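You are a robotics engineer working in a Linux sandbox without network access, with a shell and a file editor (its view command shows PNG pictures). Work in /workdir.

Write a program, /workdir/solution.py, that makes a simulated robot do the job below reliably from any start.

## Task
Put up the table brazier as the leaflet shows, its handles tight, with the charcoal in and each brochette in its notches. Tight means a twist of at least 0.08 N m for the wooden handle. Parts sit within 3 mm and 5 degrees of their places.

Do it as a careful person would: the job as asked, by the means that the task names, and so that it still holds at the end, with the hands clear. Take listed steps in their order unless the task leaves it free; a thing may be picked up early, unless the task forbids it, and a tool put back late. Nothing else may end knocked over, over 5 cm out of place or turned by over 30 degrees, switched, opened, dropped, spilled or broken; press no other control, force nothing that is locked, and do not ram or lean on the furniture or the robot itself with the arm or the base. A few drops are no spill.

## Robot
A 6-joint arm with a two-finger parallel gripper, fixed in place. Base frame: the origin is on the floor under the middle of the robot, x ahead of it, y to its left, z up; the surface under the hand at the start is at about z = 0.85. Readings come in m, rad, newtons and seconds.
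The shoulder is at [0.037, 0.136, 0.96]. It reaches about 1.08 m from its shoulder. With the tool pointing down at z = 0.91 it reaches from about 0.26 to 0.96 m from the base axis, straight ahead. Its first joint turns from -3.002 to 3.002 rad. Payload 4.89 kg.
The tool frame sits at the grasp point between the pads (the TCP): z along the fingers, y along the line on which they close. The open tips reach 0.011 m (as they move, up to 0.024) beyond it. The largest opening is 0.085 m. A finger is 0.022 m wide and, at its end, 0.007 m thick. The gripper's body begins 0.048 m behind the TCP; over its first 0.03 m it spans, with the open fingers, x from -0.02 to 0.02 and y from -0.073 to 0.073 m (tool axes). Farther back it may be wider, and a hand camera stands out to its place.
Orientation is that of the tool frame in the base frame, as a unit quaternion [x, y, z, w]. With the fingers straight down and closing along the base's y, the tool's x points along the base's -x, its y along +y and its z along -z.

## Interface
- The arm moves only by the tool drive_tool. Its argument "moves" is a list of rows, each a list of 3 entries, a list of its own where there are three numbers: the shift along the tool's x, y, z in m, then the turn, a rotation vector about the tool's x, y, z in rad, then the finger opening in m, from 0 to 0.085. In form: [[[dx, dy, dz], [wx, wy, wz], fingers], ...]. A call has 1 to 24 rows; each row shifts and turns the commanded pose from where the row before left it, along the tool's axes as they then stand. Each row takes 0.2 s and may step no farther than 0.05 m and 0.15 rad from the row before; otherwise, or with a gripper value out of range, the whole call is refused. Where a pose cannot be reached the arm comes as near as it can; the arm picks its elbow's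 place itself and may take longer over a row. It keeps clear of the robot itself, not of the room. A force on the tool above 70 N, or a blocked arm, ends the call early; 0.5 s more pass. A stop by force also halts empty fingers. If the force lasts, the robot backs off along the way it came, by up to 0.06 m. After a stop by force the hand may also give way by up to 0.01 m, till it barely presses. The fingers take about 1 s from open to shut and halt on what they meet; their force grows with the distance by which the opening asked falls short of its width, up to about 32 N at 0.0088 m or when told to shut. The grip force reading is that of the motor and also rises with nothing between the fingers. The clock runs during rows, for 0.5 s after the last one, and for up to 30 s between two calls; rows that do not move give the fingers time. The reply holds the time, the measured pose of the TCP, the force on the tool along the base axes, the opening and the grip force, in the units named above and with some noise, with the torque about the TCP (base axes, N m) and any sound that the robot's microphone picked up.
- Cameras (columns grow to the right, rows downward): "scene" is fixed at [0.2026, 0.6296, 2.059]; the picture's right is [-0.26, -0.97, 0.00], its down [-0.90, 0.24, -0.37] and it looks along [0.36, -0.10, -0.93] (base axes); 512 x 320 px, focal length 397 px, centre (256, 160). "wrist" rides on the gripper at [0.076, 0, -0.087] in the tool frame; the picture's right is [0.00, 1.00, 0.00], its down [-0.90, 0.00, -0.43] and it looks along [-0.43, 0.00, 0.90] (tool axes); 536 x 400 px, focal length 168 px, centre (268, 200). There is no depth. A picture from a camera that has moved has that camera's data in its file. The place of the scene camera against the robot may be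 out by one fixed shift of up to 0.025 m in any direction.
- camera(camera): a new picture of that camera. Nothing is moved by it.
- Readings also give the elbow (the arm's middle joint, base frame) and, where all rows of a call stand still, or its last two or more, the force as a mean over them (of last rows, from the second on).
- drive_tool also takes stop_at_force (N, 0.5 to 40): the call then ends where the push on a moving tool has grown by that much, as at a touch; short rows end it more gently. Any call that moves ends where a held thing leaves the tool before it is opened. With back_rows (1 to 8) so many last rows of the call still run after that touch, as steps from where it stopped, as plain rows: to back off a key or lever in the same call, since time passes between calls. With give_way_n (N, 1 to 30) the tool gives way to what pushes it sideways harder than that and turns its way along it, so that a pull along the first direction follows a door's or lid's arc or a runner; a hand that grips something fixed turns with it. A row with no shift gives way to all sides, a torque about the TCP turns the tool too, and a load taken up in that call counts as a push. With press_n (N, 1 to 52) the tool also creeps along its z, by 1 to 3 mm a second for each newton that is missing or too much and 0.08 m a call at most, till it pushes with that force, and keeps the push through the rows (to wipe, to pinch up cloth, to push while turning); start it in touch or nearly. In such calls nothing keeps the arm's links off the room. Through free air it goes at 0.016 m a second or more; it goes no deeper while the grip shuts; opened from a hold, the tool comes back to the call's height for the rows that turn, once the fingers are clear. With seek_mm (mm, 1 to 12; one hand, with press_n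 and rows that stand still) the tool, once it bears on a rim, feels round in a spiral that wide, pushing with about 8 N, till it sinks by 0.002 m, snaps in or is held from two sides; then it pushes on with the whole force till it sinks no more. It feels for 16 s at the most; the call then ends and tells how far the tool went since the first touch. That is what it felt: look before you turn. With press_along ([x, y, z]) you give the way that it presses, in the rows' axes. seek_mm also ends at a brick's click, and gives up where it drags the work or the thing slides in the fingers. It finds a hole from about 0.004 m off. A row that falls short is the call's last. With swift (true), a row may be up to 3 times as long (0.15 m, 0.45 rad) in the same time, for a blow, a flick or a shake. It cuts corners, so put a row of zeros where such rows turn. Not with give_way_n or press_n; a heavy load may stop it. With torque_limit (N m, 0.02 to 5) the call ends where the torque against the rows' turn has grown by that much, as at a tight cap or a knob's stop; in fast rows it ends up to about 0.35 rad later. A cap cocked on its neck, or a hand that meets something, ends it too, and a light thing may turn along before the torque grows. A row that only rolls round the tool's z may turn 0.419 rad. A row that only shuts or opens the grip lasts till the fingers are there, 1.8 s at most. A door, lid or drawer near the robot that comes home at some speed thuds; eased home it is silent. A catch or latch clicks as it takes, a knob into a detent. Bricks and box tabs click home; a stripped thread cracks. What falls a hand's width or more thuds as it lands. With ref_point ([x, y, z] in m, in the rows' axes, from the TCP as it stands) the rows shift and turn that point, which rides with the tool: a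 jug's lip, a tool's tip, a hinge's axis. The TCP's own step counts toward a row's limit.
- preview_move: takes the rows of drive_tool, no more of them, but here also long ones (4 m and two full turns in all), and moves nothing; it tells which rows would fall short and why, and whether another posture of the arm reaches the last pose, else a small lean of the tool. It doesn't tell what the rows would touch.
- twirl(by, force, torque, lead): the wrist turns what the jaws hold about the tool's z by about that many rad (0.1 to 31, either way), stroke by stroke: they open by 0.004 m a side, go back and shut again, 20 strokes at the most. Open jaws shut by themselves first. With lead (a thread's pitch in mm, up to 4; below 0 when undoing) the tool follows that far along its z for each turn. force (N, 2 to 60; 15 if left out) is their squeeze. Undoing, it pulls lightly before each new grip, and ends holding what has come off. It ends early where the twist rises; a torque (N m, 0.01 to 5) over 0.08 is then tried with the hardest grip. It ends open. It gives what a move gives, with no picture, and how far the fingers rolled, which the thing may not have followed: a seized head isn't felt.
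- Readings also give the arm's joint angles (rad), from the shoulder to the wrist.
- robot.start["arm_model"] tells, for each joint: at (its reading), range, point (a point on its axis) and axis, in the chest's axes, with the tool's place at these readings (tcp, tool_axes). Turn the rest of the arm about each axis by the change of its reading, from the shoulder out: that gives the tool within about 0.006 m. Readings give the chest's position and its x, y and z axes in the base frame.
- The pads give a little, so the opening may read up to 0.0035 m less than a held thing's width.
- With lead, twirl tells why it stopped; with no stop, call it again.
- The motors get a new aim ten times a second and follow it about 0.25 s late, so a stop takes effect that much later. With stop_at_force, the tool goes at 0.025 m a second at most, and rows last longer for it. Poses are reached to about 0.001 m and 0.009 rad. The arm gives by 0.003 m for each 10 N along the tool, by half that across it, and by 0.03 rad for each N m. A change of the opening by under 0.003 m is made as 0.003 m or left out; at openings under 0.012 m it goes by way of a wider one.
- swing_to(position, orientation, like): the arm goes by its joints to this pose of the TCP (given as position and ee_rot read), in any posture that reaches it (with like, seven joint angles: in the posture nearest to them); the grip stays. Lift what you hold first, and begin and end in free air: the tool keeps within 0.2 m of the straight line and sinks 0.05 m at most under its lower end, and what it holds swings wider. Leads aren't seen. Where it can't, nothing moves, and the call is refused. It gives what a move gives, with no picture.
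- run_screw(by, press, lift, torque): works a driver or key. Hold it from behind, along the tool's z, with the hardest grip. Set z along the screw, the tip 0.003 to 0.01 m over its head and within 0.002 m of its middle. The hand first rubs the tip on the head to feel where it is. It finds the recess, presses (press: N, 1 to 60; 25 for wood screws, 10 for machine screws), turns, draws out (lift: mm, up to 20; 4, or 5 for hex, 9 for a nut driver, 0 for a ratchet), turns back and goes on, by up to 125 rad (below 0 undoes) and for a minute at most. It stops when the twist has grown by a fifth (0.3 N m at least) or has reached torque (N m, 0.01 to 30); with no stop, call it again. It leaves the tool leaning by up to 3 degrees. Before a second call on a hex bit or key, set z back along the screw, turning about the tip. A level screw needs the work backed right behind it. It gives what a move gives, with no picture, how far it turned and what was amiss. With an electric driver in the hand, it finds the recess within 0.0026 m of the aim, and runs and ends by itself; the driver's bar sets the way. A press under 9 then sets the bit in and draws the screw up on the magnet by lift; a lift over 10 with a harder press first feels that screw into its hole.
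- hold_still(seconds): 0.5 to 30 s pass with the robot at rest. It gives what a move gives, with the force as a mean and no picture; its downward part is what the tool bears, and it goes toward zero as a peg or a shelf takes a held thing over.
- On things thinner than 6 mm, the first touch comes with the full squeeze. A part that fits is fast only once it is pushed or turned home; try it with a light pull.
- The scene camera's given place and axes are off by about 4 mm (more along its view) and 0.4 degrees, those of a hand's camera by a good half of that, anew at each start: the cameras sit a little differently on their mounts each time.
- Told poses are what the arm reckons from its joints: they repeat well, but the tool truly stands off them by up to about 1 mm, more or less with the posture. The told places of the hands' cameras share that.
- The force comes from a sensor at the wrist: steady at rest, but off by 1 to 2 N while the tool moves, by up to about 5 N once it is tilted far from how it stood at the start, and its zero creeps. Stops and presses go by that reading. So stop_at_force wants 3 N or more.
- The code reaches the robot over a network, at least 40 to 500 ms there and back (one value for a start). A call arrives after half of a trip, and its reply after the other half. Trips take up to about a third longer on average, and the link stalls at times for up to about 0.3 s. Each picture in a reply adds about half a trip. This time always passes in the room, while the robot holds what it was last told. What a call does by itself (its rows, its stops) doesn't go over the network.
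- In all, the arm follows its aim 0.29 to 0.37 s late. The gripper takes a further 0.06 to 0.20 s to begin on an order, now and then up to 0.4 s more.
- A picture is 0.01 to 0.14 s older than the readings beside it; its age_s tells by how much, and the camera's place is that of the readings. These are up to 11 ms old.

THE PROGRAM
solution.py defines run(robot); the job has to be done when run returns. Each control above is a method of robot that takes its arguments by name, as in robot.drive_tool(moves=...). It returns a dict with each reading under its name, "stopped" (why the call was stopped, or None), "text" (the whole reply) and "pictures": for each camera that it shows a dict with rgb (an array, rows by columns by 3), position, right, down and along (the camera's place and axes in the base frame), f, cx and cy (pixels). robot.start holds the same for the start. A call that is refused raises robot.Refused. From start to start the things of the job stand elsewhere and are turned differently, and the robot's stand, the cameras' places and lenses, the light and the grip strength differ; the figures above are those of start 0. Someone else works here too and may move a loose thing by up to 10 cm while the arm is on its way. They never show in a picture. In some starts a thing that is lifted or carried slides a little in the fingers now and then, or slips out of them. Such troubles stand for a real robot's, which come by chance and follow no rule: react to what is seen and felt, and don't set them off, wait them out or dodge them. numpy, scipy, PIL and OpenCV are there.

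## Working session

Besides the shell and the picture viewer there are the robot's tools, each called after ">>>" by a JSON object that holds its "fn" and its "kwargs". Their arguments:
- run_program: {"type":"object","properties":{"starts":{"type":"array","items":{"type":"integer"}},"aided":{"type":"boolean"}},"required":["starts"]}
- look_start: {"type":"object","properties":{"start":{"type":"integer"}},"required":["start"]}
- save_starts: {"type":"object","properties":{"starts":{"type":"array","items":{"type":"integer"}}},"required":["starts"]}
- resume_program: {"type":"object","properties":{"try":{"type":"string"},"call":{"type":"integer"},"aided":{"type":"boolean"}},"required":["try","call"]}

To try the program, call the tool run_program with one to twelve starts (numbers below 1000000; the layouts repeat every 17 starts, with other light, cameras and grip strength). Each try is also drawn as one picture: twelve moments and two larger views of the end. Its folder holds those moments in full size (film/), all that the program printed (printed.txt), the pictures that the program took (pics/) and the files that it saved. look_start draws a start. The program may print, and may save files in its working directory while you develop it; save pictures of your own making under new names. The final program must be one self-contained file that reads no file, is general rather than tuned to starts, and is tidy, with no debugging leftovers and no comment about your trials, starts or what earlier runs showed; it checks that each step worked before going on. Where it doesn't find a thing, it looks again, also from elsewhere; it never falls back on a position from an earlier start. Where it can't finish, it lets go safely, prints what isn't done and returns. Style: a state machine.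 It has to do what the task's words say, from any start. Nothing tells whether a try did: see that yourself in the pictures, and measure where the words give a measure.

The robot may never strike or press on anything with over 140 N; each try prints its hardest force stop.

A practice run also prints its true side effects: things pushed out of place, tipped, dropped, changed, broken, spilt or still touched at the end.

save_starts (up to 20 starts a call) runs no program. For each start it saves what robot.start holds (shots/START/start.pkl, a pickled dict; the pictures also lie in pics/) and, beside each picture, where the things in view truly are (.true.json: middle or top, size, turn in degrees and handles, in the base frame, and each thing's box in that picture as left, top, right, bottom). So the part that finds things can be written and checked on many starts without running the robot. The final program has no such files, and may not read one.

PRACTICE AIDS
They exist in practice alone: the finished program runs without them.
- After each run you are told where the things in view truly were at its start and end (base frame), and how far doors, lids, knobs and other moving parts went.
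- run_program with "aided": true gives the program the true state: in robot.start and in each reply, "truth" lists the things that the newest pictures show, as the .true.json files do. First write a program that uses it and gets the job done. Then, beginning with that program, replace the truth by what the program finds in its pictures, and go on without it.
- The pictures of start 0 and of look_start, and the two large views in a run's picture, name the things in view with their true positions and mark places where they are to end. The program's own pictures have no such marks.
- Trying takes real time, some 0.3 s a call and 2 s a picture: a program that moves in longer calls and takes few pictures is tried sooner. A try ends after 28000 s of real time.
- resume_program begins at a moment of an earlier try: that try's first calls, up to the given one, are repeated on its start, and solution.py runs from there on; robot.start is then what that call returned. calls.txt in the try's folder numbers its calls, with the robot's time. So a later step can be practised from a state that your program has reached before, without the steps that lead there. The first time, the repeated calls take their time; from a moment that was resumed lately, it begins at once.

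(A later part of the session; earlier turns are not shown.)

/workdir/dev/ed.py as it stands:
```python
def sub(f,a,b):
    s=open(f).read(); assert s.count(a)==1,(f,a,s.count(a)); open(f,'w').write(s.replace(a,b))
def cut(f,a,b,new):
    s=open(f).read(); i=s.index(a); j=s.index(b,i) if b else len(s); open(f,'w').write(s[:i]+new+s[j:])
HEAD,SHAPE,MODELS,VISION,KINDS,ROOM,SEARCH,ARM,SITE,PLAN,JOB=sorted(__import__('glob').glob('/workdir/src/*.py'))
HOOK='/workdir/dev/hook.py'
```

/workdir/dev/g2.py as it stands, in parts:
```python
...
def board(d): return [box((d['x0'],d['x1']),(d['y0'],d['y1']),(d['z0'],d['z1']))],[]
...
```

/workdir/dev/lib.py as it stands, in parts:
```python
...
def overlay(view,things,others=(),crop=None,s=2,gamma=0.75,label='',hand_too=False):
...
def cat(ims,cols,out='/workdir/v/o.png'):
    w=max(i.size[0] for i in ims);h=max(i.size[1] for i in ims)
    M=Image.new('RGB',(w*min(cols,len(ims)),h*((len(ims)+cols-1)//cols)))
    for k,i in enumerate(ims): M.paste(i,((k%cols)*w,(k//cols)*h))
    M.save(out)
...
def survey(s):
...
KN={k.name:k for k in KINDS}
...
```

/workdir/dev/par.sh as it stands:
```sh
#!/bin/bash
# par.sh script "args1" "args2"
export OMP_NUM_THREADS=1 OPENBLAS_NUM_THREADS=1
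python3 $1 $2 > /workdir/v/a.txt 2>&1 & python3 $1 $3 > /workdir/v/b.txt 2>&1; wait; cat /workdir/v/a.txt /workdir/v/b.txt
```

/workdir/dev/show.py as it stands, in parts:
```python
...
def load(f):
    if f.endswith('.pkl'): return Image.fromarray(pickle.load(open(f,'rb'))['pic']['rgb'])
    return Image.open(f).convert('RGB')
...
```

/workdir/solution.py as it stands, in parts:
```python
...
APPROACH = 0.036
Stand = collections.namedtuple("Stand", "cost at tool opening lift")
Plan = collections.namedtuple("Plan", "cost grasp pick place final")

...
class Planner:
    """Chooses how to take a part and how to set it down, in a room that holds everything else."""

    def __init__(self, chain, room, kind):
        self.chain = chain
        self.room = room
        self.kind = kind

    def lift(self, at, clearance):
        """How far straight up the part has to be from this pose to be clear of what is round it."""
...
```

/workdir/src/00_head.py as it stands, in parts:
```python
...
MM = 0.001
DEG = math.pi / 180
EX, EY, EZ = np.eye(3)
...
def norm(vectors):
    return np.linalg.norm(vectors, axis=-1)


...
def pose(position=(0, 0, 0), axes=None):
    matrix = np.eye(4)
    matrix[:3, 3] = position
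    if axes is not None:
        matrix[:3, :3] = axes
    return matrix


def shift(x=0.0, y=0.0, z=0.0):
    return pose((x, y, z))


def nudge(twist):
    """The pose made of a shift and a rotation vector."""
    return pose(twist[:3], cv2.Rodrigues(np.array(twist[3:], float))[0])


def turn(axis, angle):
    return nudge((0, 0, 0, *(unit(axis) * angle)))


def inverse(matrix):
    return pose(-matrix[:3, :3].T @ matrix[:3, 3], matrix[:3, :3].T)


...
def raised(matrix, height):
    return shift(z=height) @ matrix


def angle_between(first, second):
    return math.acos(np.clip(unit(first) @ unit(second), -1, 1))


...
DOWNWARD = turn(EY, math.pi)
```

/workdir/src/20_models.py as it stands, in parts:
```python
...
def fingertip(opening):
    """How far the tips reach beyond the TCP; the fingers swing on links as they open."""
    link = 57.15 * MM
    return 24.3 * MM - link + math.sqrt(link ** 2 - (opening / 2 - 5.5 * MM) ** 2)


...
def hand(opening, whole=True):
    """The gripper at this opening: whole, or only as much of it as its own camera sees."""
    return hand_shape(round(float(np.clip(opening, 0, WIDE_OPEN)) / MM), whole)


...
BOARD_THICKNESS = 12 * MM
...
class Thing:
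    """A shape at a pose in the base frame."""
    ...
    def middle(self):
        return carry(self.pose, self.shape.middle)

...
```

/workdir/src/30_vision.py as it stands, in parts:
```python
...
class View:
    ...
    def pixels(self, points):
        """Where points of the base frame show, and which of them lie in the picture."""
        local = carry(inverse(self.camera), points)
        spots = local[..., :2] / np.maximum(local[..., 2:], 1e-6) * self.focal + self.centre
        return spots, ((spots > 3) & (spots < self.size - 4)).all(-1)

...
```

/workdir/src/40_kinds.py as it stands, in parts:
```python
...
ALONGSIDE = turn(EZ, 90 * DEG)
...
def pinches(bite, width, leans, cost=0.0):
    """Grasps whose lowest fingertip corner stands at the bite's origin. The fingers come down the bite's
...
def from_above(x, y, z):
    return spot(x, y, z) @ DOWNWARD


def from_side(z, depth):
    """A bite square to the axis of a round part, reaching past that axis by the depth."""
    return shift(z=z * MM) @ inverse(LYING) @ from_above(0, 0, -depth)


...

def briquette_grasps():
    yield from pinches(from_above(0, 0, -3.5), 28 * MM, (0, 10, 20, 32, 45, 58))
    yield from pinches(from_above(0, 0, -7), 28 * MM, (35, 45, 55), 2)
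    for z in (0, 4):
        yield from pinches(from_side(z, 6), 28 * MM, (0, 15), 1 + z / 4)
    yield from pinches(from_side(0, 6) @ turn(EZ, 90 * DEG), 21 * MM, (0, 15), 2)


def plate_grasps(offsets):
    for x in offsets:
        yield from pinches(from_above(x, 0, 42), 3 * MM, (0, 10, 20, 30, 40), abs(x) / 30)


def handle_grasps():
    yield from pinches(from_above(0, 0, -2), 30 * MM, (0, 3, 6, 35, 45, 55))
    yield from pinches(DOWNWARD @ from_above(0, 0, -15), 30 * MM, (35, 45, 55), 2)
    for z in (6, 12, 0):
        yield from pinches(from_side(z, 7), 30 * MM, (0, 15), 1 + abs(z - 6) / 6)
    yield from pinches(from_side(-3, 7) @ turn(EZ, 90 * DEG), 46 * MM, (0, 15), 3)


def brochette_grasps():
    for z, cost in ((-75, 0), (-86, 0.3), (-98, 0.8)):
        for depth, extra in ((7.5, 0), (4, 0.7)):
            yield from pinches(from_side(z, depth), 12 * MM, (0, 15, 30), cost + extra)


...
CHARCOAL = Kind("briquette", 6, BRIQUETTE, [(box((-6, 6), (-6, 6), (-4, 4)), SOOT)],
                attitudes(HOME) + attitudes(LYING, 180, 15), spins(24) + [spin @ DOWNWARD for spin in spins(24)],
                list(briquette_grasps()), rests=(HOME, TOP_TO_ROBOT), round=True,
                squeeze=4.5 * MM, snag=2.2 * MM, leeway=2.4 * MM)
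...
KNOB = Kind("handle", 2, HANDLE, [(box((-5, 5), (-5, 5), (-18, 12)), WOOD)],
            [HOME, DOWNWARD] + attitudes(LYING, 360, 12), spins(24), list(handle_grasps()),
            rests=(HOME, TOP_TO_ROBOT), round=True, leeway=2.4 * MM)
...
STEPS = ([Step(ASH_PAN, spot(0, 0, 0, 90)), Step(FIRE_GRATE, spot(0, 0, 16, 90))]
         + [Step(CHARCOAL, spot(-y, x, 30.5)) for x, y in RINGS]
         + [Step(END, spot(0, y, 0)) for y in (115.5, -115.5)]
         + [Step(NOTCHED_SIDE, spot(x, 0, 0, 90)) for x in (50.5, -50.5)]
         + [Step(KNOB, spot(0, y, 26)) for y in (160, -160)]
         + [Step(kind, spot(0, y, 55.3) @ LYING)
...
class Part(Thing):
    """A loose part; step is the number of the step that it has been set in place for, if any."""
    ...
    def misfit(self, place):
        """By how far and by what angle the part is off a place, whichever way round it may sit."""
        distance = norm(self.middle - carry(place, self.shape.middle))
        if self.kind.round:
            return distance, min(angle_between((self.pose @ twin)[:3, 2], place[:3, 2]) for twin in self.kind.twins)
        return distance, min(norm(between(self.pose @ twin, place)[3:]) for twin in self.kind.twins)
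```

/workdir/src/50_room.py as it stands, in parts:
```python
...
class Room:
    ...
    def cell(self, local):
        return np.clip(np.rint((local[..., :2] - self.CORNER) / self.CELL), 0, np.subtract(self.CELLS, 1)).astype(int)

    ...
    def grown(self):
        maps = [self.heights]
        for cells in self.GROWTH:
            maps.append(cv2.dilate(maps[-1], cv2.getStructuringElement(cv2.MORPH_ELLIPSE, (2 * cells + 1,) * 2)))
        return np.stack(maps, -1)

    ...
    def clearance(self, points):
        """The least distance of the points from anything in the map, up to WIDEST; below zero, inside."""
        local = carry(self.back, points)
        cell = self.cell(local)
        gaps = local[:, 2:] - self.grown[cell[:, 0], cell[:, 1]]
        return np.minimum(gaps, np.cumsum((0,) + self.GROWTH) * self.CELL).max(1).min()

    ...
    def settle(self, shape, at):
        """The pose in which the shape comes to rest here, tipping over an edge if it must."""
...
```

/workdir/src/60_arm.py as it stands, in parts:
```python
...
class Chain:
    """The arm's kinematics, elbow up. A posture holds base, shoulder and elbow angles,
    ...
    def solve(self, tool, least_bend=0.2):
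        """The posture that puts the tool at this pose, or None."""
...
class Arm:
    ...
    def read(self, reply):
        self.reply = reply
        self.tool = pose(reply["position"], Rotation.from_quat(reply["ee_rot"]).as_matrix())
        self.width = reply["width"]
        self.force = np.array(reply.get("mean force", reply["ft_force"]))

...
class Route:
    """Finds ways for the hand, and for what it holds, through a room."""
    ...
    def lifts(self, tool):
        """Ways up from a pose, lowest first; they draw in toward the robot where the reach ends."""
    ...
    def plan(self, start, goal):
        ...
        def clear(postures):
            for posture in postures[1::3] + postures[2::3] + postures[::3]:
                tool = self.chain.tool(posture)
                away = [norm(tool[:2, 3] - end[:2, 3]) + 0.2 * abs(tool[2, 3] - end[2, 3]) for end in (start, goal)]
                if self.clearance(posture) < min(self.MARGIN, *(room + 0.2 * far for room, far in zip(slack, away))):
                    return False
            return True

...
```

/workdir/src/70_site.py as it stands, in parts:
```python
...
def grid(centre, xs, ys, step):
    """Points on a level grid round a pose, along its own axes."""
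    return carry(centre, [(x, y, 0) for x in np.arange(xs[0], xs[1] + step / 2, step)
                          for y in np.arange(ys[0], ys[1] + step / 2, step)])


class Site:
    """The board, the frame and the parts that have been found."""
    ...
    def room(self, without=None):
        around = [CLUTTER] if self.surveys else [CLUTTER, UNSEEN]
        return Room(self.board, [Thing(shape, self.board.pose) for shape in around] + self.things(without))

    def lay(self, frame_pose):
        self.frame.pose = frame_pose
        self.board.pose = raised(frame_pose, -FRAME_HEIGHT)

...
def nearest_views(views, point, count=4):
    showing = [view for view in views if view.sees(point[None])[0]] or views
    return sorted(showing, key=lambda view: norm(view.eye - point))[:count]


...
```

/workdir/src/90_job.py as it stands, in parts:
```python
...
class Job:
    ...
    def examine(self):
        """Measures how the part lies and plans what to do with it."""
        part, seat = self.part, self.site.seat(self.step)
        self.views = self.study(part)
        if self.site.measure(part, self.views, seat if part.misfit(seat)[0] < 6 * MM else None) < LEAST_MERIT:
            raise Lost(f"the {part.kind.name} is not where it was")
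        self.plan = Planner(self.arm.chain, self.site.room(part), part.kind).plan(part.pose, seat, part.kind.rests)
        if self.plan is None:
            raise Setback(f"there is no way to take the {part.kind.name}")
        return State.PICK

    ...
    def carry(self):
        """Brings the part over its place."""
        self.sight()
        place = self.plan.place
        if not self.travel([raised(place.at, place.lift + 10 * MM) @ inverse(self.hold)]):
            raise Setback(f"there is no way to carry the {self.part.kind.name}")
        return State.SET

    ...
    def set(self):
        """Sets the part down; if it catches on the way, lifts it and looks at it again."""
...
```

```bash
cd /workdir && cp -r src v/src017 && cat > src/80_plan.py <<'EOF'


# ---------------------------------------------------------------- choosing grasps

APPROACH = 0.036
STEEPEST = 1.1
Stand = collections.namedtuple("Stand", "cost at tool opening lift")
Plan = collections.namedtuple("Plan", "cost grasp pick place final")


def backed_off(tool, distance=APPROACH):
    return tool @ shift(z=-distance)


def tightness(clearance):
    """The cost of working at this clearance."""
    millimetres = np.asarray(clearance) / MM
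    return np.where(millimetres > 1.2, 0.3 * np.maximum(8 - millimetres, 0) + 0.8 * np.maximum(4 - millimetres, 0), np.inf)


class Access:
    """How the open hand can come to the grasps on a part that lies at one pose, and rise from there."""

    def __init__(self, chain, room, kind, at, slacks, clearance):
        self.chain, self.room, self.kind, self.slacks = chain, room, kind, slacks
        self.stands = {}
        self.poses = at @ np.array(kind.twins)
        self.tools = self.poses[:, None] @ np.array([grasp.tool for grasp in kind.grasps])
        heights = np.arange(14, 75, 3) * MM
        free = room.clearance(carry(at, kind.shape.skin) + heights[:, None, None] * EZ) >= clearance
        self.lift = heights[free.argmax() if free.any() else -1]
        slants = np.arccos(np.clip(-self.tools[..., 2, 2], -1, 1))
        self.leanings = np.where(slants < STEEPEST, slants + 3 * np.abs(self.tools[..., 2, 1]), np.inf)
        self.bounds = np.full_like(self.leanings, np.inf)
        widths = np.array([grasp.width for grasp in kind.grasps])
        for width, (slack, cost) in itertools.product(set(widths), slacks):
            index = np.isfinite(self.leanings) & (widths == width)
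            costs = self.leanings[index] + cost + self.crowding(self.tools[index], width + slack, "corners")
            self.bounds[index] = np.minimum(self.bounds[index], costs)

    def crowding(self, tools, opening, detail):
        """The cost of having the hand at these poses; its tips may come closer to things than the rest of it."""
        points = getattr(hand(opening), detail)
        tips = points[:, 2] > fingertip(opening) - 6 * MM
        points = points @ np.swapaxes(tools[..., :3, :3], -1, -2) + tools[..., None, :3, 3]
        lowest = self.room.clearance(points[..., tips, :])
        clearance = np.minimum(lowest + 2.5 * MM, self.room.clearance(points[..., ~tips, :]))
        return np.where(lowest > 0.6 * MM, tightness(clearance), np.inf)

    def rate(self, twin, index):
        """The best stand for one grasp with the part one way round; its cost is infinite if there is none."""
        tool, width = self.tools[twin, index], self.kind.grasps[index].width
        postures = [self.chain.solve(at, 0.14) for at in (tool, backed_off(tool), raised(tool, self.lift + 10 * MM))]
        if any(posture is None for posture in postures) or np.ptp(postures, axis=0)[5] > 1:
            return Stand(np.inf, *[None] * 4)
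        cost = self.leanings[twin, index] + 0.3 * abs(postures[0][5]) + 4 * max(0.45 - min(p[2] for p in postures), 0)
        way = np.array([backed_off(tool, share * APPROACH) for share in (0, 0.3, 0.65, 1)])
        body = tightness(self.room.clearance(self.chain.body(postures[0])) - 2 * MM)
        options = [Stand(cost + extra + max(body, *self.crowding(way, width + slack, "skin")),
                         self.poses[twin], tool, max(width + slack, 13 * MM), self.lift) for slack, extra in self.slacks]
        return min(options, key=lambda option: option.cost)

    def stand(self, index):
        """The best stand for one grasp, whichever way round the part may be."""
        if index not in self.stands:
            best = Stand(np.inf, *[None] * 4)
            for twin in np.argsort(self.bounds[:, index]):
                if self.bounds[twin, index] >= best.cost:
                    break
                best = min(best, self.rate(twin, index), key=lambda option: option.cost)
            self.stands[index] = best
        return self.stands[index]


class Planner:
    """Chooses how to take a part and how to set it down, in a room that holds everything else."""

    TAKING = ((14 * MM, 0), (8 * MM, 0.5), (5 * MM, 1.8))
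    SETTING = ((8 * MM, 0),)

    def __init__(self, chain, room, kind, failed=()):
        self.chain = chain
        self.room = room
        self.kind = kind
        self.costs = np.array([grasp.cost + sum(grasp is other for other in failed) for grasp in kind.grasps])
        self.known = {}

    def access(self, at, taking):
        key = at.tobytes(), taking
        if key not in self.known:
            slacks, clearance = (self.TAKING, 2.5 * MM) if taking else (self.SETTING, 8 * MM)
            self.known[key] = Access(self.chain, self.room, self.kind, at, slacks, clearance)
        return self.known[key]

    def direct(self, at, target, final):
        """The cheapest plan that brings the part from its pose to the target in one go."""
        picks, places = self.access(at, True), self.access(target, False)
        costs = self.costs.copy()
        if final and self.kind is KNOB:
            costs[[angle_between(grasp.tool[:3, 2], -EZ) > 10 * DEG for grasp in self.kind.grasps]] = np.inf
        bounds = costs + picks.bounds.min(0) + places.bounds.min(0)
        best = Plan(np.inf, *[None] * 4)
        for index in np.argsort(bounds):
            if bounds[index] >= best.cost:
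                break
            if picks.stand(index).cost < np.inf:
                pick, place = picks.stand(index), places.stand(index)
                plan = Plan(costs[index] + pick.cost + place.cost, self.kind.grasps[index], pick, place, final)
                best = min(best, plan, key=lambda option: option.cost)
        return best

    def resting_places(self, rest, start, goal):
        """A few poses on the bare table in front of the board where the part could rest, the least out of the way first."""
        shape, origin = self.kind.shape, self.room.origin
        axes = (origin @ rest)[:3, :3]
        table = raised(origin, -BOARD_THICKNESS - carry(rest, shape.corners)[:, 2].min())
        points = grid(table, (-0.29, -0.17), (-0.44, 0.44), 0.04)
        under = shape.skin @ axes.T * (1, 1, 0) + (0.012 + carry(rest, shape.corners)[:, 2].min()) * EZ
        free = [self.room.clearance(points[:, None] + under + 0.025 * way) > 0.0119 for way in (EX, -EX, EY, -EY)]
        points, taken = points[np.all(free, axis=0)], np.zeros((0, 3))
        for point in points[np.argsort(norm(points - start) + norm(points - goal))]:
            if len(taken) < 8 and (norm(taken - point) > 0.07).all():
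                taken = np.vstack([taken, point])
                yield pose(point, axes)

    def plan(self, at, seat, rests):
        """A plan that seats the part, or else one that leaves it on the table in one of the rests, from where
        it can be brought on by way of the rests before that one. Its cost is infinite if there is no way."""
        best = self.direct(at, seat, True)
        for count, rest in enumerate(rests):
            for place in self.resting_places(rest, at[:3, 3], seat[:3, 3]):
                if best.cost < 7 + count:
                    return best
                first = self.direct(at, place, False)
                if first.cost + 1.5 < best.cost:
                    cost = max(first.cost, self.plan(place, seat, rests[:count]).cost) + 1.5
                    best = min(best, first._replace(cost=cost), key=lambda option: option.cost)
        return best
EOF
python3 - <<'EOF'
exec(open('/workdir/dev/ed.py').read())
sub(ROOM,'''        gaps = local[:, 2:] - self.grown[cell[:, 0], cell[:, 1]]
        return np.minimum(gaps, np.cumsum((0,) + self.GROWTH) * self.CELL).max(1).min()''','''        gaps = local[..., 2:] - self.grown[cell[..., 0], cell[..., 1]]
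        return np.minimum(gaps, np.cumsum((0,) + self.GROWTH) * self.CELL).max(-1).min(-1)''')
cut(KINDS,'def briquette_grasps','def plate_grasps','''def briquette_grasps():
    yield from pinches(from_above(0, 0, -3.5), 28 * MM, (0, 10, 20, 32, 45, 58))
    yield from pinches(from_above(0, 0, 2.5), 28 * MM, (0, 15), 2.5)
    yield from pinches(from_above(0, 0, -7), 28 * MM, (35, 45, 55), 2)
    for z, (depth, cost) in itertools.product((0, 5), ((6, 1), (3, 2.5))):
        yield from pinches(from_side(z, depth), 28 * MM, (0, 15, 30), cost + z / 4)
    for depth, cost in ((6, 2), (0, 2.5), (-4, 3.5)):
        yield from pinches(from_side(0, depth) @ ALONGSIDE, 21 * MM, (0, 15, 30, 45), cost)


''')
cut(KINDS,'def handle_grasps','def brochette_grasps','''def handle_grasps():
    yield from pinches(from_above(0, 0, -2), 30 * MM, (0, 3, 6, 35, 45, 55))
    yield from pinches(DOWNWARD @ from_above(0, 0, -15), 30 * MM, (35, 45, 55), 2)
    for z, (depth, cost) in itertools.product((6, 12, 18, 0, -4), ((7, 1), (4, 2), (2.2, 4))):
        yield from pinches(from_side(z, depth), 30 * MM, (0, 15, 30), cost + abs(z - 6) / 6)
    for depth, cost in ((7, 3), (1.5, 3.5)):
        yield from pinches(from_side(-3, depth) @ ALONGSIDE, 46 * MM, (0, 15, 30), cost)


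''')
EOF
cat > dev/t13.py <<'EOF'
exec(open('/workdir/dev/lib.py').read())
cv2.setNumThreads(1); lay=pickle.load(open('/workdir/v/lay.pkl','rb'))
for s in map(int,sys.argv[1:]):
    F,parts=lay[s]; site=Site(raised(F,-0.03)); site.surveys=1
    ch=Chain(pickle.load(open(f'/workdir/shots/{s}/start.pkl','rb')))
    site.parts=[Part(KN[n],p) for n,p in parts]; out=[]; t=time.time()
    for st in STEPS:
        seat=F@st.seat
        part=min([p for p in site.parts if p.kind is st.kind and not p.step],key=lambda p:(p.kind.round and p.misfit(seat)[1]>.3,norm(p.middle-seat[:3,3])))
        for _ in range(4):
            pl=Planner(ch,site.room(part),part.kind).plan(part.pose,seat,part.kind.rests)
            if pl.cost==np.inf: out.append(part.kind.name[:3]+'!!!'); break
            if pl.cost>2.6 or not pl.final: out.append('%s%s%.1f/%d'%(part.kind.name[:3],'' if pl.final else '>',pl.cost,pl.grasp.lean))
            part.pose=pl.place.at
            if pl.final: break
        part.pose=seat; part.step=st
    print(s,' '.join(out),'%.0fs'%(time.time()-t),flush=True)
EOF
time dev/par.sh dev/t13.py "0 1 2 3 4 5 6 7" "8 9 10 11 12 15 16"
```

```text
0 han>6.0/55 han>5.4/30 pep2.7/0 15s
1 ash3.4/30 bri!!! bri>6.6/15 bri5.1/58 han>5.6/55 han>6.1/55 pep3.5/0 15s
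2 ash>7.5/30 gra2.7/30 bri>6.6/0 bri5.1/58 not3.1/10 han>6.7/0 han>5.2/30 han>7.0/30 20s
3 ash3.1/30 bri6.0/58 not3.9/20 han>5.4/30 han>6.3/30 10s
4 ash5.4/40 bri5.2/58 not7.2/30 han>7.0/30 han>5.6/30 13s
5 ash3.9/30 bri6.1/58 han>5.2/30 han>6.4/30 pep3.8/0 10s
6 bri!!! han>5.9/30 han>6.1/30 10s
7 ash>8.0/40 bri>6.5/0 bri5.0/58 han>6.9/30 han>6.1/30 14s
8 ash>7.0/30 han>6.9/55 han>6.6/55 15s
9 ash>7.6/40 bri>6.5/15 bri5.0/58 not3.3/20 han>6.7/30 han>5.5/30 15s
10 ash>8.4/40 bri>6.6/0 bri5.1/58 bri6.1/58 han>5.7/30 han>5.8/30 14s
11 bri5.7/58 han>6.7/0 han>5.2/55 han>7.0/30 pep2.7/0 28s
12 ash3.9/30 han>8.0/30 han>6.5/55 14s
15 ash>7.5/40 han>6.2/30 han>7.1/30 15s
16 ash5.1/40 not3.4/20 han>6.4/0 han>4.9/55 han>6.7/55 18s
real	2m0.199s
user	3m43.660s
sys	0m2.808s
```

```bash
cd /workdir && cat > dev/t28.py <<'EOF'
exec(open('/workdir/dev/lib.py').read())
lay=pickle.load(open('/workdir/v/lay.pkl','rb')); ims=[]
for s in (1,6):
    F,parts=lay[s]; site=Site(raised(F,-0.03)); site.surveys=1
    ch=Chain(pickle.load(open(f'/workdir/shots/{s}/start.pkl','rb')))
    site.parts=[Part(KN[n],p) for n,p in parts]
    p=next(p for p in site.parts if p.kind is CHARCOAL and p.middle[0]>F[0,3]+.1); print(p.pose[:3,2],p.middle-site.board.pose[:3,3])
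    pl=Planner(ch,site.room(p),p.kind); a=pl.access(p.pose,True); print('lift',a.lift,np.isfinite(a.bounds).sum(),np.sort(a.bounds.ravel())[:5],sorted(round(float(a.stand(i).cost),1) for i in range(len(p.kind.grasps)))[:5])
    _,S,C,T=survey(s)
    for v in nearest_views(S+C,p.middle,2):
        u=v.pixels(p.middle[None])[0][0].astype(int); ims.append(overlay(v,[p],crop=(u[0]-110,u[1]-80,u[0]+110,u[1]+80),s=2.5))
cat(ims,2)
EOF
python3 dev/t28.py
```

```text
[ 0.8386  0.4314 -0.3327] [0.1341 0.0527 0.0006]
lift 0.014 6 [3.1066 3.1066 3.6066 3.6066 4.2361] [inf, inf, inf, inf, inf]
[ 0.9945 -0.0859  0.0592] [0.1468 0.2674 0.0022]
lift 0.014 34 [1.8121 1.8121 1.8182 1.8182 2.3302] [inf, inf, inf, inf, inf]
```

View /workdir/v/o.png

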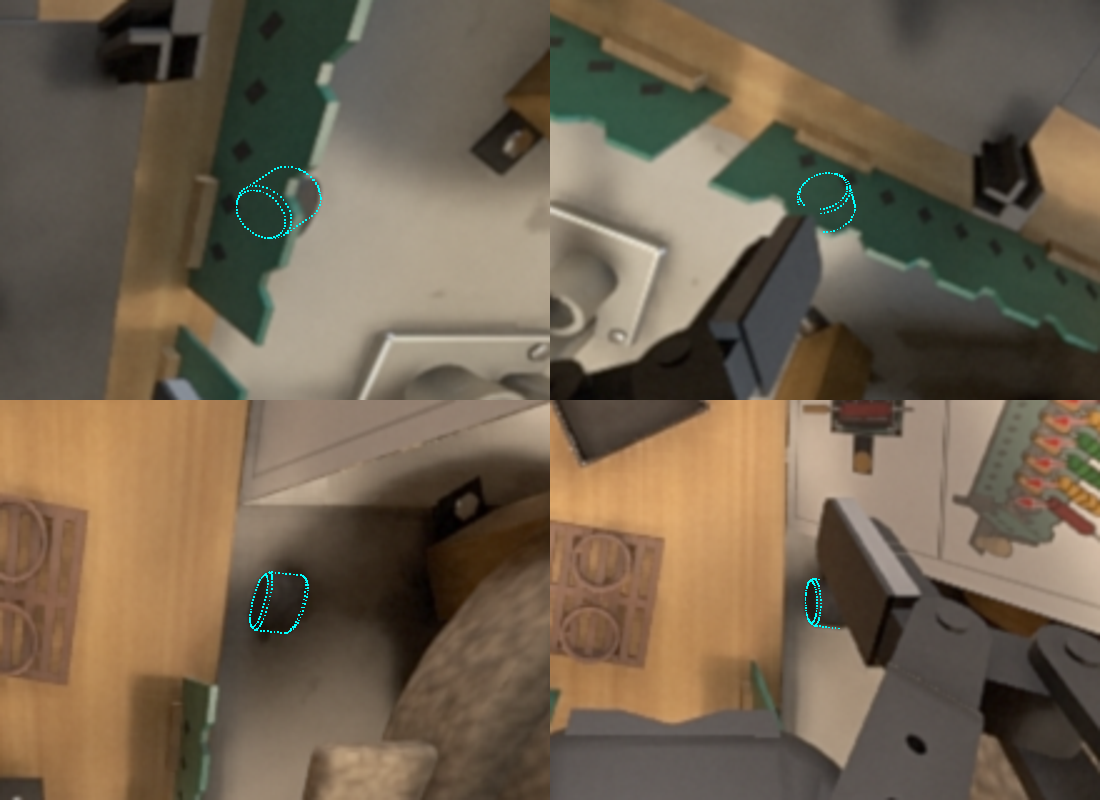

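```bash
cd /workdir && cat >> dev/t28.py <<'EOF'
np.set_printoptions(precision=2)
for s in (1,6):
    F,parts=lay[s]; site=Site(raised(F,-0.03)); site.surveys=1
    ch=Chain(pickle.load(open(f'/workdir/shots/{s}/start.pkl','rb')))
    site.parts=[Part(KN[n],p) for n,p in parts]
    p=next(p for p in site.parts if p.kind is CHARCOAL and p.middle[0]>F[0,3]+.1)
    room=site.room(p); a=Planner(ch,room,p.kind).access(p.pose,True); B=inverse(site.board.pose)
    for k in np.argsort(a.bounds.ravel())[:12:2]:
        t,i=np.unravel_index(k,a.bounds.shape); tool=a.tools[t,i]; q=ch.solve(tool,.14)
        if q is None or a.bounds[t,i]==np.inf: print('reach'); continue
        def worst(P): c=room.clearance(P[:,None]); return '%.0f at %s'%(c.min()*1e3,np.round(carry(B,P[c.argmin()])*1e3))
        print(s,'z',tool[:3,2],'x',tool[:3,0],'body',worst(ch.body(q)),'hand',worst(carry(tool,hand(.036).skin)))
ims=[]
for s in (1,6,3,9):
    I=Image.open(glob.glob(f'/workdir/shots/{s}/pics/*scene.png')[0]).convert('RGB'); ims.append(I.resize((640,400)))
cat(ims,2)
EOF
python3 dev/t28.py
```

```text
[ 0.8386  0.4314 -0.3327] [0.1341 0.0527 0.0006]
lift 0.014 6 [3.1066 3.1066 3.6066 3.6066 4.2361] [inf, inf, inf, inf, inf]
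[ 0.9945 -0.0859  0.0592] [0.1468 0.2674 0.0022]
lift 0.014 34 [1.8121 1.8121 1.8182 1.8182 2.3302] [inf, inf, inf, inf, inf]
1 z [ 0.09  0.24 -0.97] x [-0.92 -0.36 -0.17] body 21 at [ 118. -162.  240.] hand 0 at [103.  78.  60.]
1 z [ 0.09  0.24 -0.97] x [-0.92 -0.36 -0.17] body 21 at [ 117. -162.  237.] hand -4 at [102.  78.  57.]
1 z [-0.04 -0.09 -1.  ] x [-0.88 -0.47  0.08] body 21 at [161. -82. 266.] hand -2 at [102.  96.  58.]
reach
reach
reach
6 z [ 0.55 -0.08 -0.83] x [ 0.83 -0.05  0.55] body 21 at [ 69. 128. 186.] hand -23 at [100. 227.  37.]
6 z [ 0.55 -0.08 -0.83] x [ 0.83 -0.05  0.55] body 21 at [ 69. 128. 183.] hand -26 at [101. 227.  34.]
6 z [ 0.31 -0.07 -0.95] x [-0.95  0.07 -0.32] body 21 at [115. 120. 232.] hand -1 at [102. 229.  59.]
6 z [ 0.31 -0.07 -0.95] x [-0.95  0.07 -0.32] body 21 at [115. 120. 229.] hand -4 at [103. 229.  57.]
6 z [ 0.31 -0.07 -0.95] x [-0.95  0.07 -0.32] body 21 at [120. 119. 229.] hand -39 at [143. 212.  73.]
6 z [ 0.55 -0.08 -0.83] x [-0.83  0.05 -0.55] body 21 at [ 78. 127. 183.] hand -13 at [102. 229.  48.]
```

View /workdir/v/o.png

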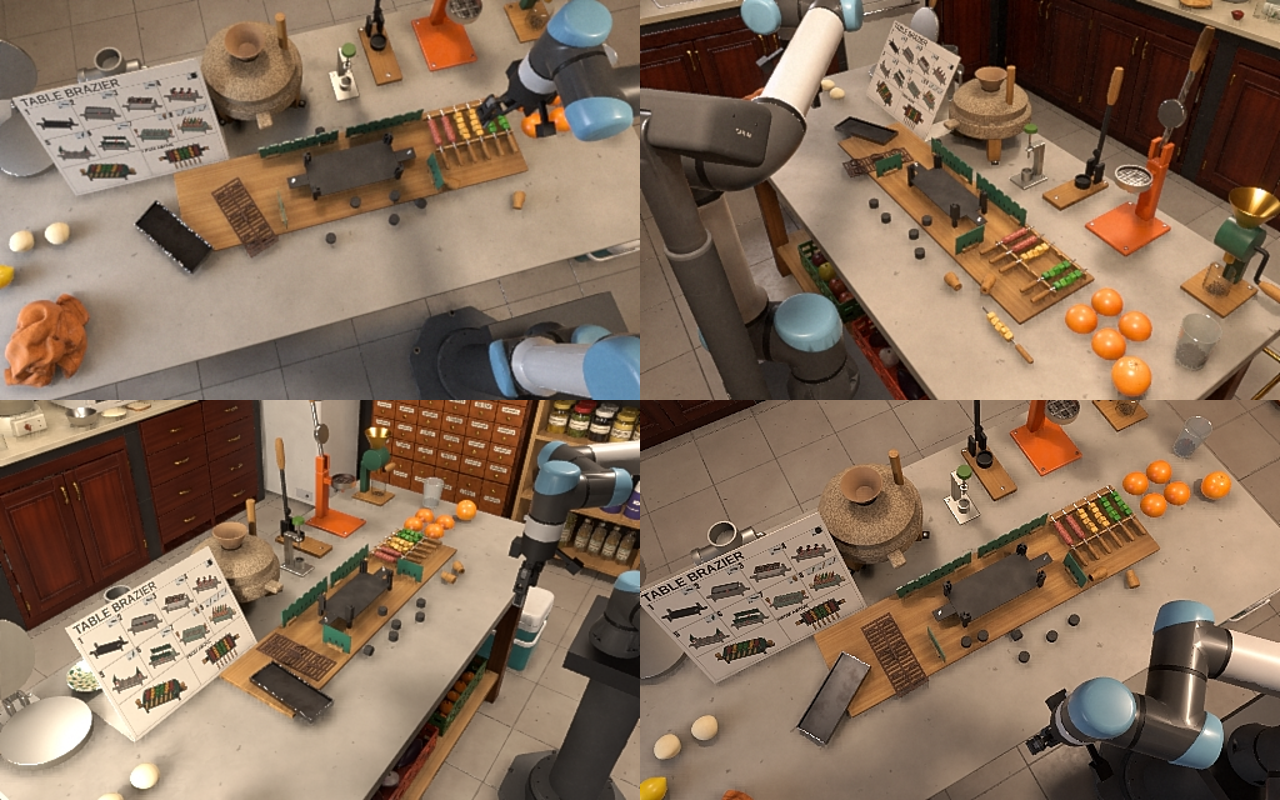

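```bash
cd /workdir && python3 - <<'EOF'
exec(open('/workdir/dev/ed.py').read())
sub(KINDS,'''21 * MM, (0, 15, 30, 45), cost)
''','''21 * MM, (0, 15, 30, 45), cost)
    for yaw in (-50, -35, -22, 22, 35, 50):
        yield from pinches(from_side(0, 8) @ turn(EZ, yaw * DEG), 32.5 * MM, (0, 15, 30), 5)
''')
sub(JOB,'''        self.plan = Planner(self.arm.chain, self.site.room(part), part.kind).plan(part.pose, seat, part.kind.rests)
        if self.plan is None:
            raise''','''        planner = Planner(self.arm.chain, self.site.room(part), part.kind, self.failed)
        self.plan = planner.plan(part.pose, seat, part.kind.rests)
        if self.plan.cost == np.inf:
            raise''')
EOF
cat > dev/t29.py <<'EOF'
exec(open('/workdir/dev/lib.py').read())
lay=pickle.load(open('/workdir/v/lay.pkl','rb')); np.set_printoptions(precision=2)
for s in (1,6):
    F,parts=lay[s]; site=Site(raised(F,-0.03)); site.surveys=1
    ch=Chain(pickle.load(open(f'/workdir/shots/{s}/start.pkl','rb')))
    site.parts=[Part(KN[n],p) for n,p in parts]
    p=next(p for p in site.parts if p.kind is CHARCOAL and p.middle[0]>F[0,3]+.1); P0=p.pose
    for k in range(6):
        rng=np.random.default_rng(k); p.pose=P0@nudge(np.r_[rng.normal(0,.001,3),rng.normal(0,.1,3)]*(k>0)); p.pose=site.room(p).settle(p.shape,p.pose) if s==6 else p.pose
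        t=time.time(); room=site.room(p); pl=Planner(ch,room,p.kind).plan(p.pose,F@STEPS[7].seat,p.kind.rests)
        if pl.cost==np.inf: print(s,'none'); continue
        r=Route(ch,site.room(),pl.pick.opening).plan(pose(F[:3,3]+(-.1,0,.2))@DOWNWARD,backed_off(pl.pick.tool))
        r2=Route(ch,room,pl.grasp.width,Thing(p.shape,inverse(pl.grasp.tool))).plan(raised(pl.pick.tool,pl.pick.lift+.006),raised(pl.place.tool,pl.place.lift+.01))
        print(s,'%.1f g%.1f p%.1f w%.0f open %.0f'%(pl.cost,pl.grasp.cost,pl.pick.cost,pl.grasp.width*1e3,pl.pick.opening*1e3),pl.final,pl.pick.tool[:3,2],pl.pick.tool[:3,0],bool(r),bool(r2),'%.0fs'%(time.time()-t))
EOF
python3 dev/t29.py
```

```text
1 10.4 g5.5 p2.8 w32 open 46 False [-0.01 -0.24 -0.97] [-1.    0.09 -0.01] True True 7s
1 9.2 g6.0 p0.8 w32 open 46 False [ 0.01 -0.03 -1.  ] [-1.    0.05 -0.01] True False 3s
1 10.8 g6.0 p2.3 w32 open 46 False [-0.14 -0.12 -0.98] [-0.97  0.2   0.11] True False 4s
1 none
1 8.2 g2.8 p3.6 w28 open 36 False [ 0.01  0.2  -0.98] [-0.93 -0.36 -0.09] False False 5s
1 9.0 g6.0 p0.8 w32 open 46 False [ 0.04 -0.01 -1.  ] [-1.    0.   -0.04] True False 4s
6 9.3 g2.0 p6.2 w28 open 36 True [ 0.5  -0.18 -0.85] [ 0.86 -0.01  0.51] True False 2s
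6 none
6 10.6 g4.8 p4.8 w28 open 42 True [ 0.54 -0.22 -0.81] [0.83 0.3  0.48] True True 2s
6 none
6 none
6 12.2 g3.5 p7.6 w28 open 33 True [ 0.48 -0.23 -0.85] [ 0.87 -0.03  0.5 ] True False 2s
```

```bash
cd /workdir && python3 - <<'EOF'
exec(open('/workdir/dev/ed.py').read())
sub(KINDS,'''    for yaw in (-50, -35, -22, 22, 35, 50):
        yield from pinches(from_side(0, 8) @ turn(EZ, yaw * DEG), 32.5 * MM, (0, 15, 30), 5)
''','''    for yaw, width in ((10, 30.5), (22, 32.5), (35, 33), (50, 32.5), (62, 30.5)):
        for side in (1, -1):
            yield from pinches(from_side(0, 8) @ turn(EZ, side * yaw * DEG), width * MM, (0, 11, 22, 34, 46), 5)
''')
sub(ARM,'''                away = [norm(tool[:2, 3] - end[:2, 3]) + 0.2 * abs(tool[2, 3] - end[2, 3]) for end in (start, goal)]
''','''                away = [norm(tool[:2, 3] - end[:2, 3]) for end in (start, goal)]
''')
EOF
sed -i 's/range(6)/range(10)/' dev/t29.py; python3 dev/t29.py
```

```text
1 8.9 g5.7 p0.9 w33 open 47 False [-0.01 -0.04 -1.  ] [-0.99  0.16  0.  ] True True 7s
1 9.8 g6.1 p1.3 w33 open 47 False [ 0.08 -0.03 -1.  ] [-1.    0.05 -0.08] True True 6s
1 10.0 g6.1 p1.4 w33 open 47 False [-0.06  0.02 -1.  ] [-1.   -0.02  0.06] True True 5s
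1 8.8 g5.7 p0.8 w33 open 47 False [ 0.03 -0.02 -1.  ] [-0.99  0.1  -0.03] True True 5s
1 8.2 g2.8 p3.6 w28 open 36 False [ 0.01  0.2  -0.98] [-0.93 -0.36 -0.09] True False 8s
1 9.3 g6.1 p0.8 w32 open 46 False [ 0.11 -0.01 -0.99] [-0.99  0.   -0.11] True True 5s
1 8.9 g5.7 p1.1 w32 open 46 False [-0.04 -0.1  -0.99] [-0.99 -0.11  0.05] True True 5s
1 8.4 g5.4 p1.1 w33 open 47 False [-0.13 -0.07 -0.99] [-0.99  0.05  0.13] True False 4s
1 8.0 g5.0 p1.2 w33 open 47 False [-0.06 -0.12 -0.99] [-1.    0.08  0.05] True True 5s
1 8.3 g5.7 p0.4 w32 open 46 False [-0.07 -0.06 -1.  ] [-1.    0.01  0.07] True True 5s
6 9.3 g2.0 p6.2 w28 open 36 True [ 0.5  -0.18 -0.85] [ 0.86 -0.01  0.51] True True 5s
6 12.8 g6.5 p3.9 w30 open 44 False [ 0.33 -0.12 -0.94] [-0.28 -0.96  0.03] True True 8s
6 10.6 g4.8 p4.8 w28 open 42 True [ 0.54 -0.22 -0.81] [0.83 0.3  0.48] True True 4s
6 none
6 12.8 g6.5 p3.9 w30 open 44 False [ 0.34 -0.15 -0.93] [-0.46 -0.89 -0.02] True True 8s
6 12.2 g3.5 p7.6 w28 open 33 True [ 0.48 -0.23 -0.85] [ 0.87 -0.03  0.5 ] True True 3s
6 12.0 g6.5 p3.1 w30 open 38 False [ 0.32 -0.13 -0.94] [-0.4  -0.92 -0.01] True True 5s
6 12.5 g6.5 p3.6 w30 open 44 False [ 0.36 -0.11 -0.93] [-0.32 -0.95 -0.01] True True 5s
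6 12.8 g6.5 p3.9 w30 open 38 False [ 0.33 -0.14 -0.93] [-0.32 -0.95  0.03] True True 5s
6 10.7 g3.5 p6.1 w28 open 36 True [ 0.47 -0.2  -0.86] [ 0.86 -0.08  0.5 ] True True 3s
```

```bash
cd /workdir && cat > dev/t30.py <<'EOF'
exec(open('/workdir/dev/lib.py').read())
lay=pickle.load(open('/workdir/v/lay.pkl','rb')); np.set_printoptions(precision=2)
s=1
F,parts=lay[s]; site=Site(raised(F,-0.03)); site.surveys=1
ch=Chain(pickle.load(open(f'/workdir/shots/{s}/start.pkl','rb')))
site.parts=[Part(KN[n],p) for n,p in parts]
p=next(p for p in site.parts if p.kind is CHARCOAL and p.middle[0]>F[0,3]+.1); P0=p.pose
for k in (4,7):
    rng=np.random.default_rng(k); p.pose=P0@nudge(np.r_[rng.normal(0,.001,3),rng.normal(0,.1,3)]*(k>0))
    room=site.room(p); pl=Planner(ch,room,p.kind).plan(p.pose,F@STEPS[7].seat,p.kind.rests)
    r=Route(ch,room,pl.grasp.width,Thing(p.shape,inverse(pl.grasp.tool)))
    for t in (raised(pl.pick.tool,pl.pick.lift+.006),raised(pl.place.tool,pl.place.lift+.01)):
        print(ch.solve(t),[round(r.clearance(q)*1e3,1) for q in r.lifts(t)[-2][1]][:22])
EOF
python3 dev/t30.py
```

```text
[ 0.31  0.86  0.99 -0.07  0.18  0.07] [np.float64(6.0), np.float64(6.0), np.float64(6.0), np.float64(6.0), np.float64(6.0), np.float64(6.0), np.float64(6.0), np.float64(6.0), np.float64(6.0), np.float64(6.0), np.float64(6.0), np.float64(6.0), np.float64(6.0), np.float64(6.0), np.float64(6.0), np.float64(6.0), np.float64(6.0), np.float64(6.0), np.float64(6.0), np.float64(6.0), np.float64(6.0), np.float64(6.0)]
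[ 0.32 -0.02  2.35 -0.25 -0.08 -0.31] [np.float64(21.0), np.float64(21.0), np.float64(21.0), np.float64(21.0), np.float64(21.0), np.float64(21.0), np.float64(21.0), np.float64(21.0), np.float64(21.0), np.float64(21.0), np.float64(21.0), np.float64(21.0), np.float64(21.0), np.float64(21.0), np.float64(21.0), np.float64(21.0), np.float64(21.0), np.float64(21.0), np.float64(21.0), np.float64(21.0), np.float64(21.0), np.float64(21.0)]
[ 0.37  1.04  0.58  0.15 -0.01 -0.42] [np.float64(6.0), np.float64(6.0), np.float64(6.0), np.float64(6.0), np.float64(6.0), np.float64(6.0), np.float64(6.0), np.float64(6.0), np.float64(6.0), np.float64(6.0), np.float64(6.0), np.float64(6.0), np.float64(6.0), np.float64(6.0), np.float64(6.0), np.float64(6.0), np.float64(6.0), np.float64(6.0), np.float64(6.0), np.float64(6.0), np.float64(6.0), np.float64(6.0)]
[ 0.37  0.02  2.25 -0.11 -0.16 -0.97] [np.float64(21.0), np.float64(21.0), np.float64(21.0), np.float64(21.0), np.float64(21.0), np.float64(21.0), np.float64(21.0), np.float64(21.0), np.float64(21.0), np.float64(21.0), np.float64(21.0), np.float64(21.0), np.float64(21.0), np.float64(21.0), np.float64(21.0), np.float64(21.0), np.float64(21.0), np.float64(21.0), np.float64(21.0), np.float64(21.0), np.float64(21.0), np.float64(21.0)]
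```

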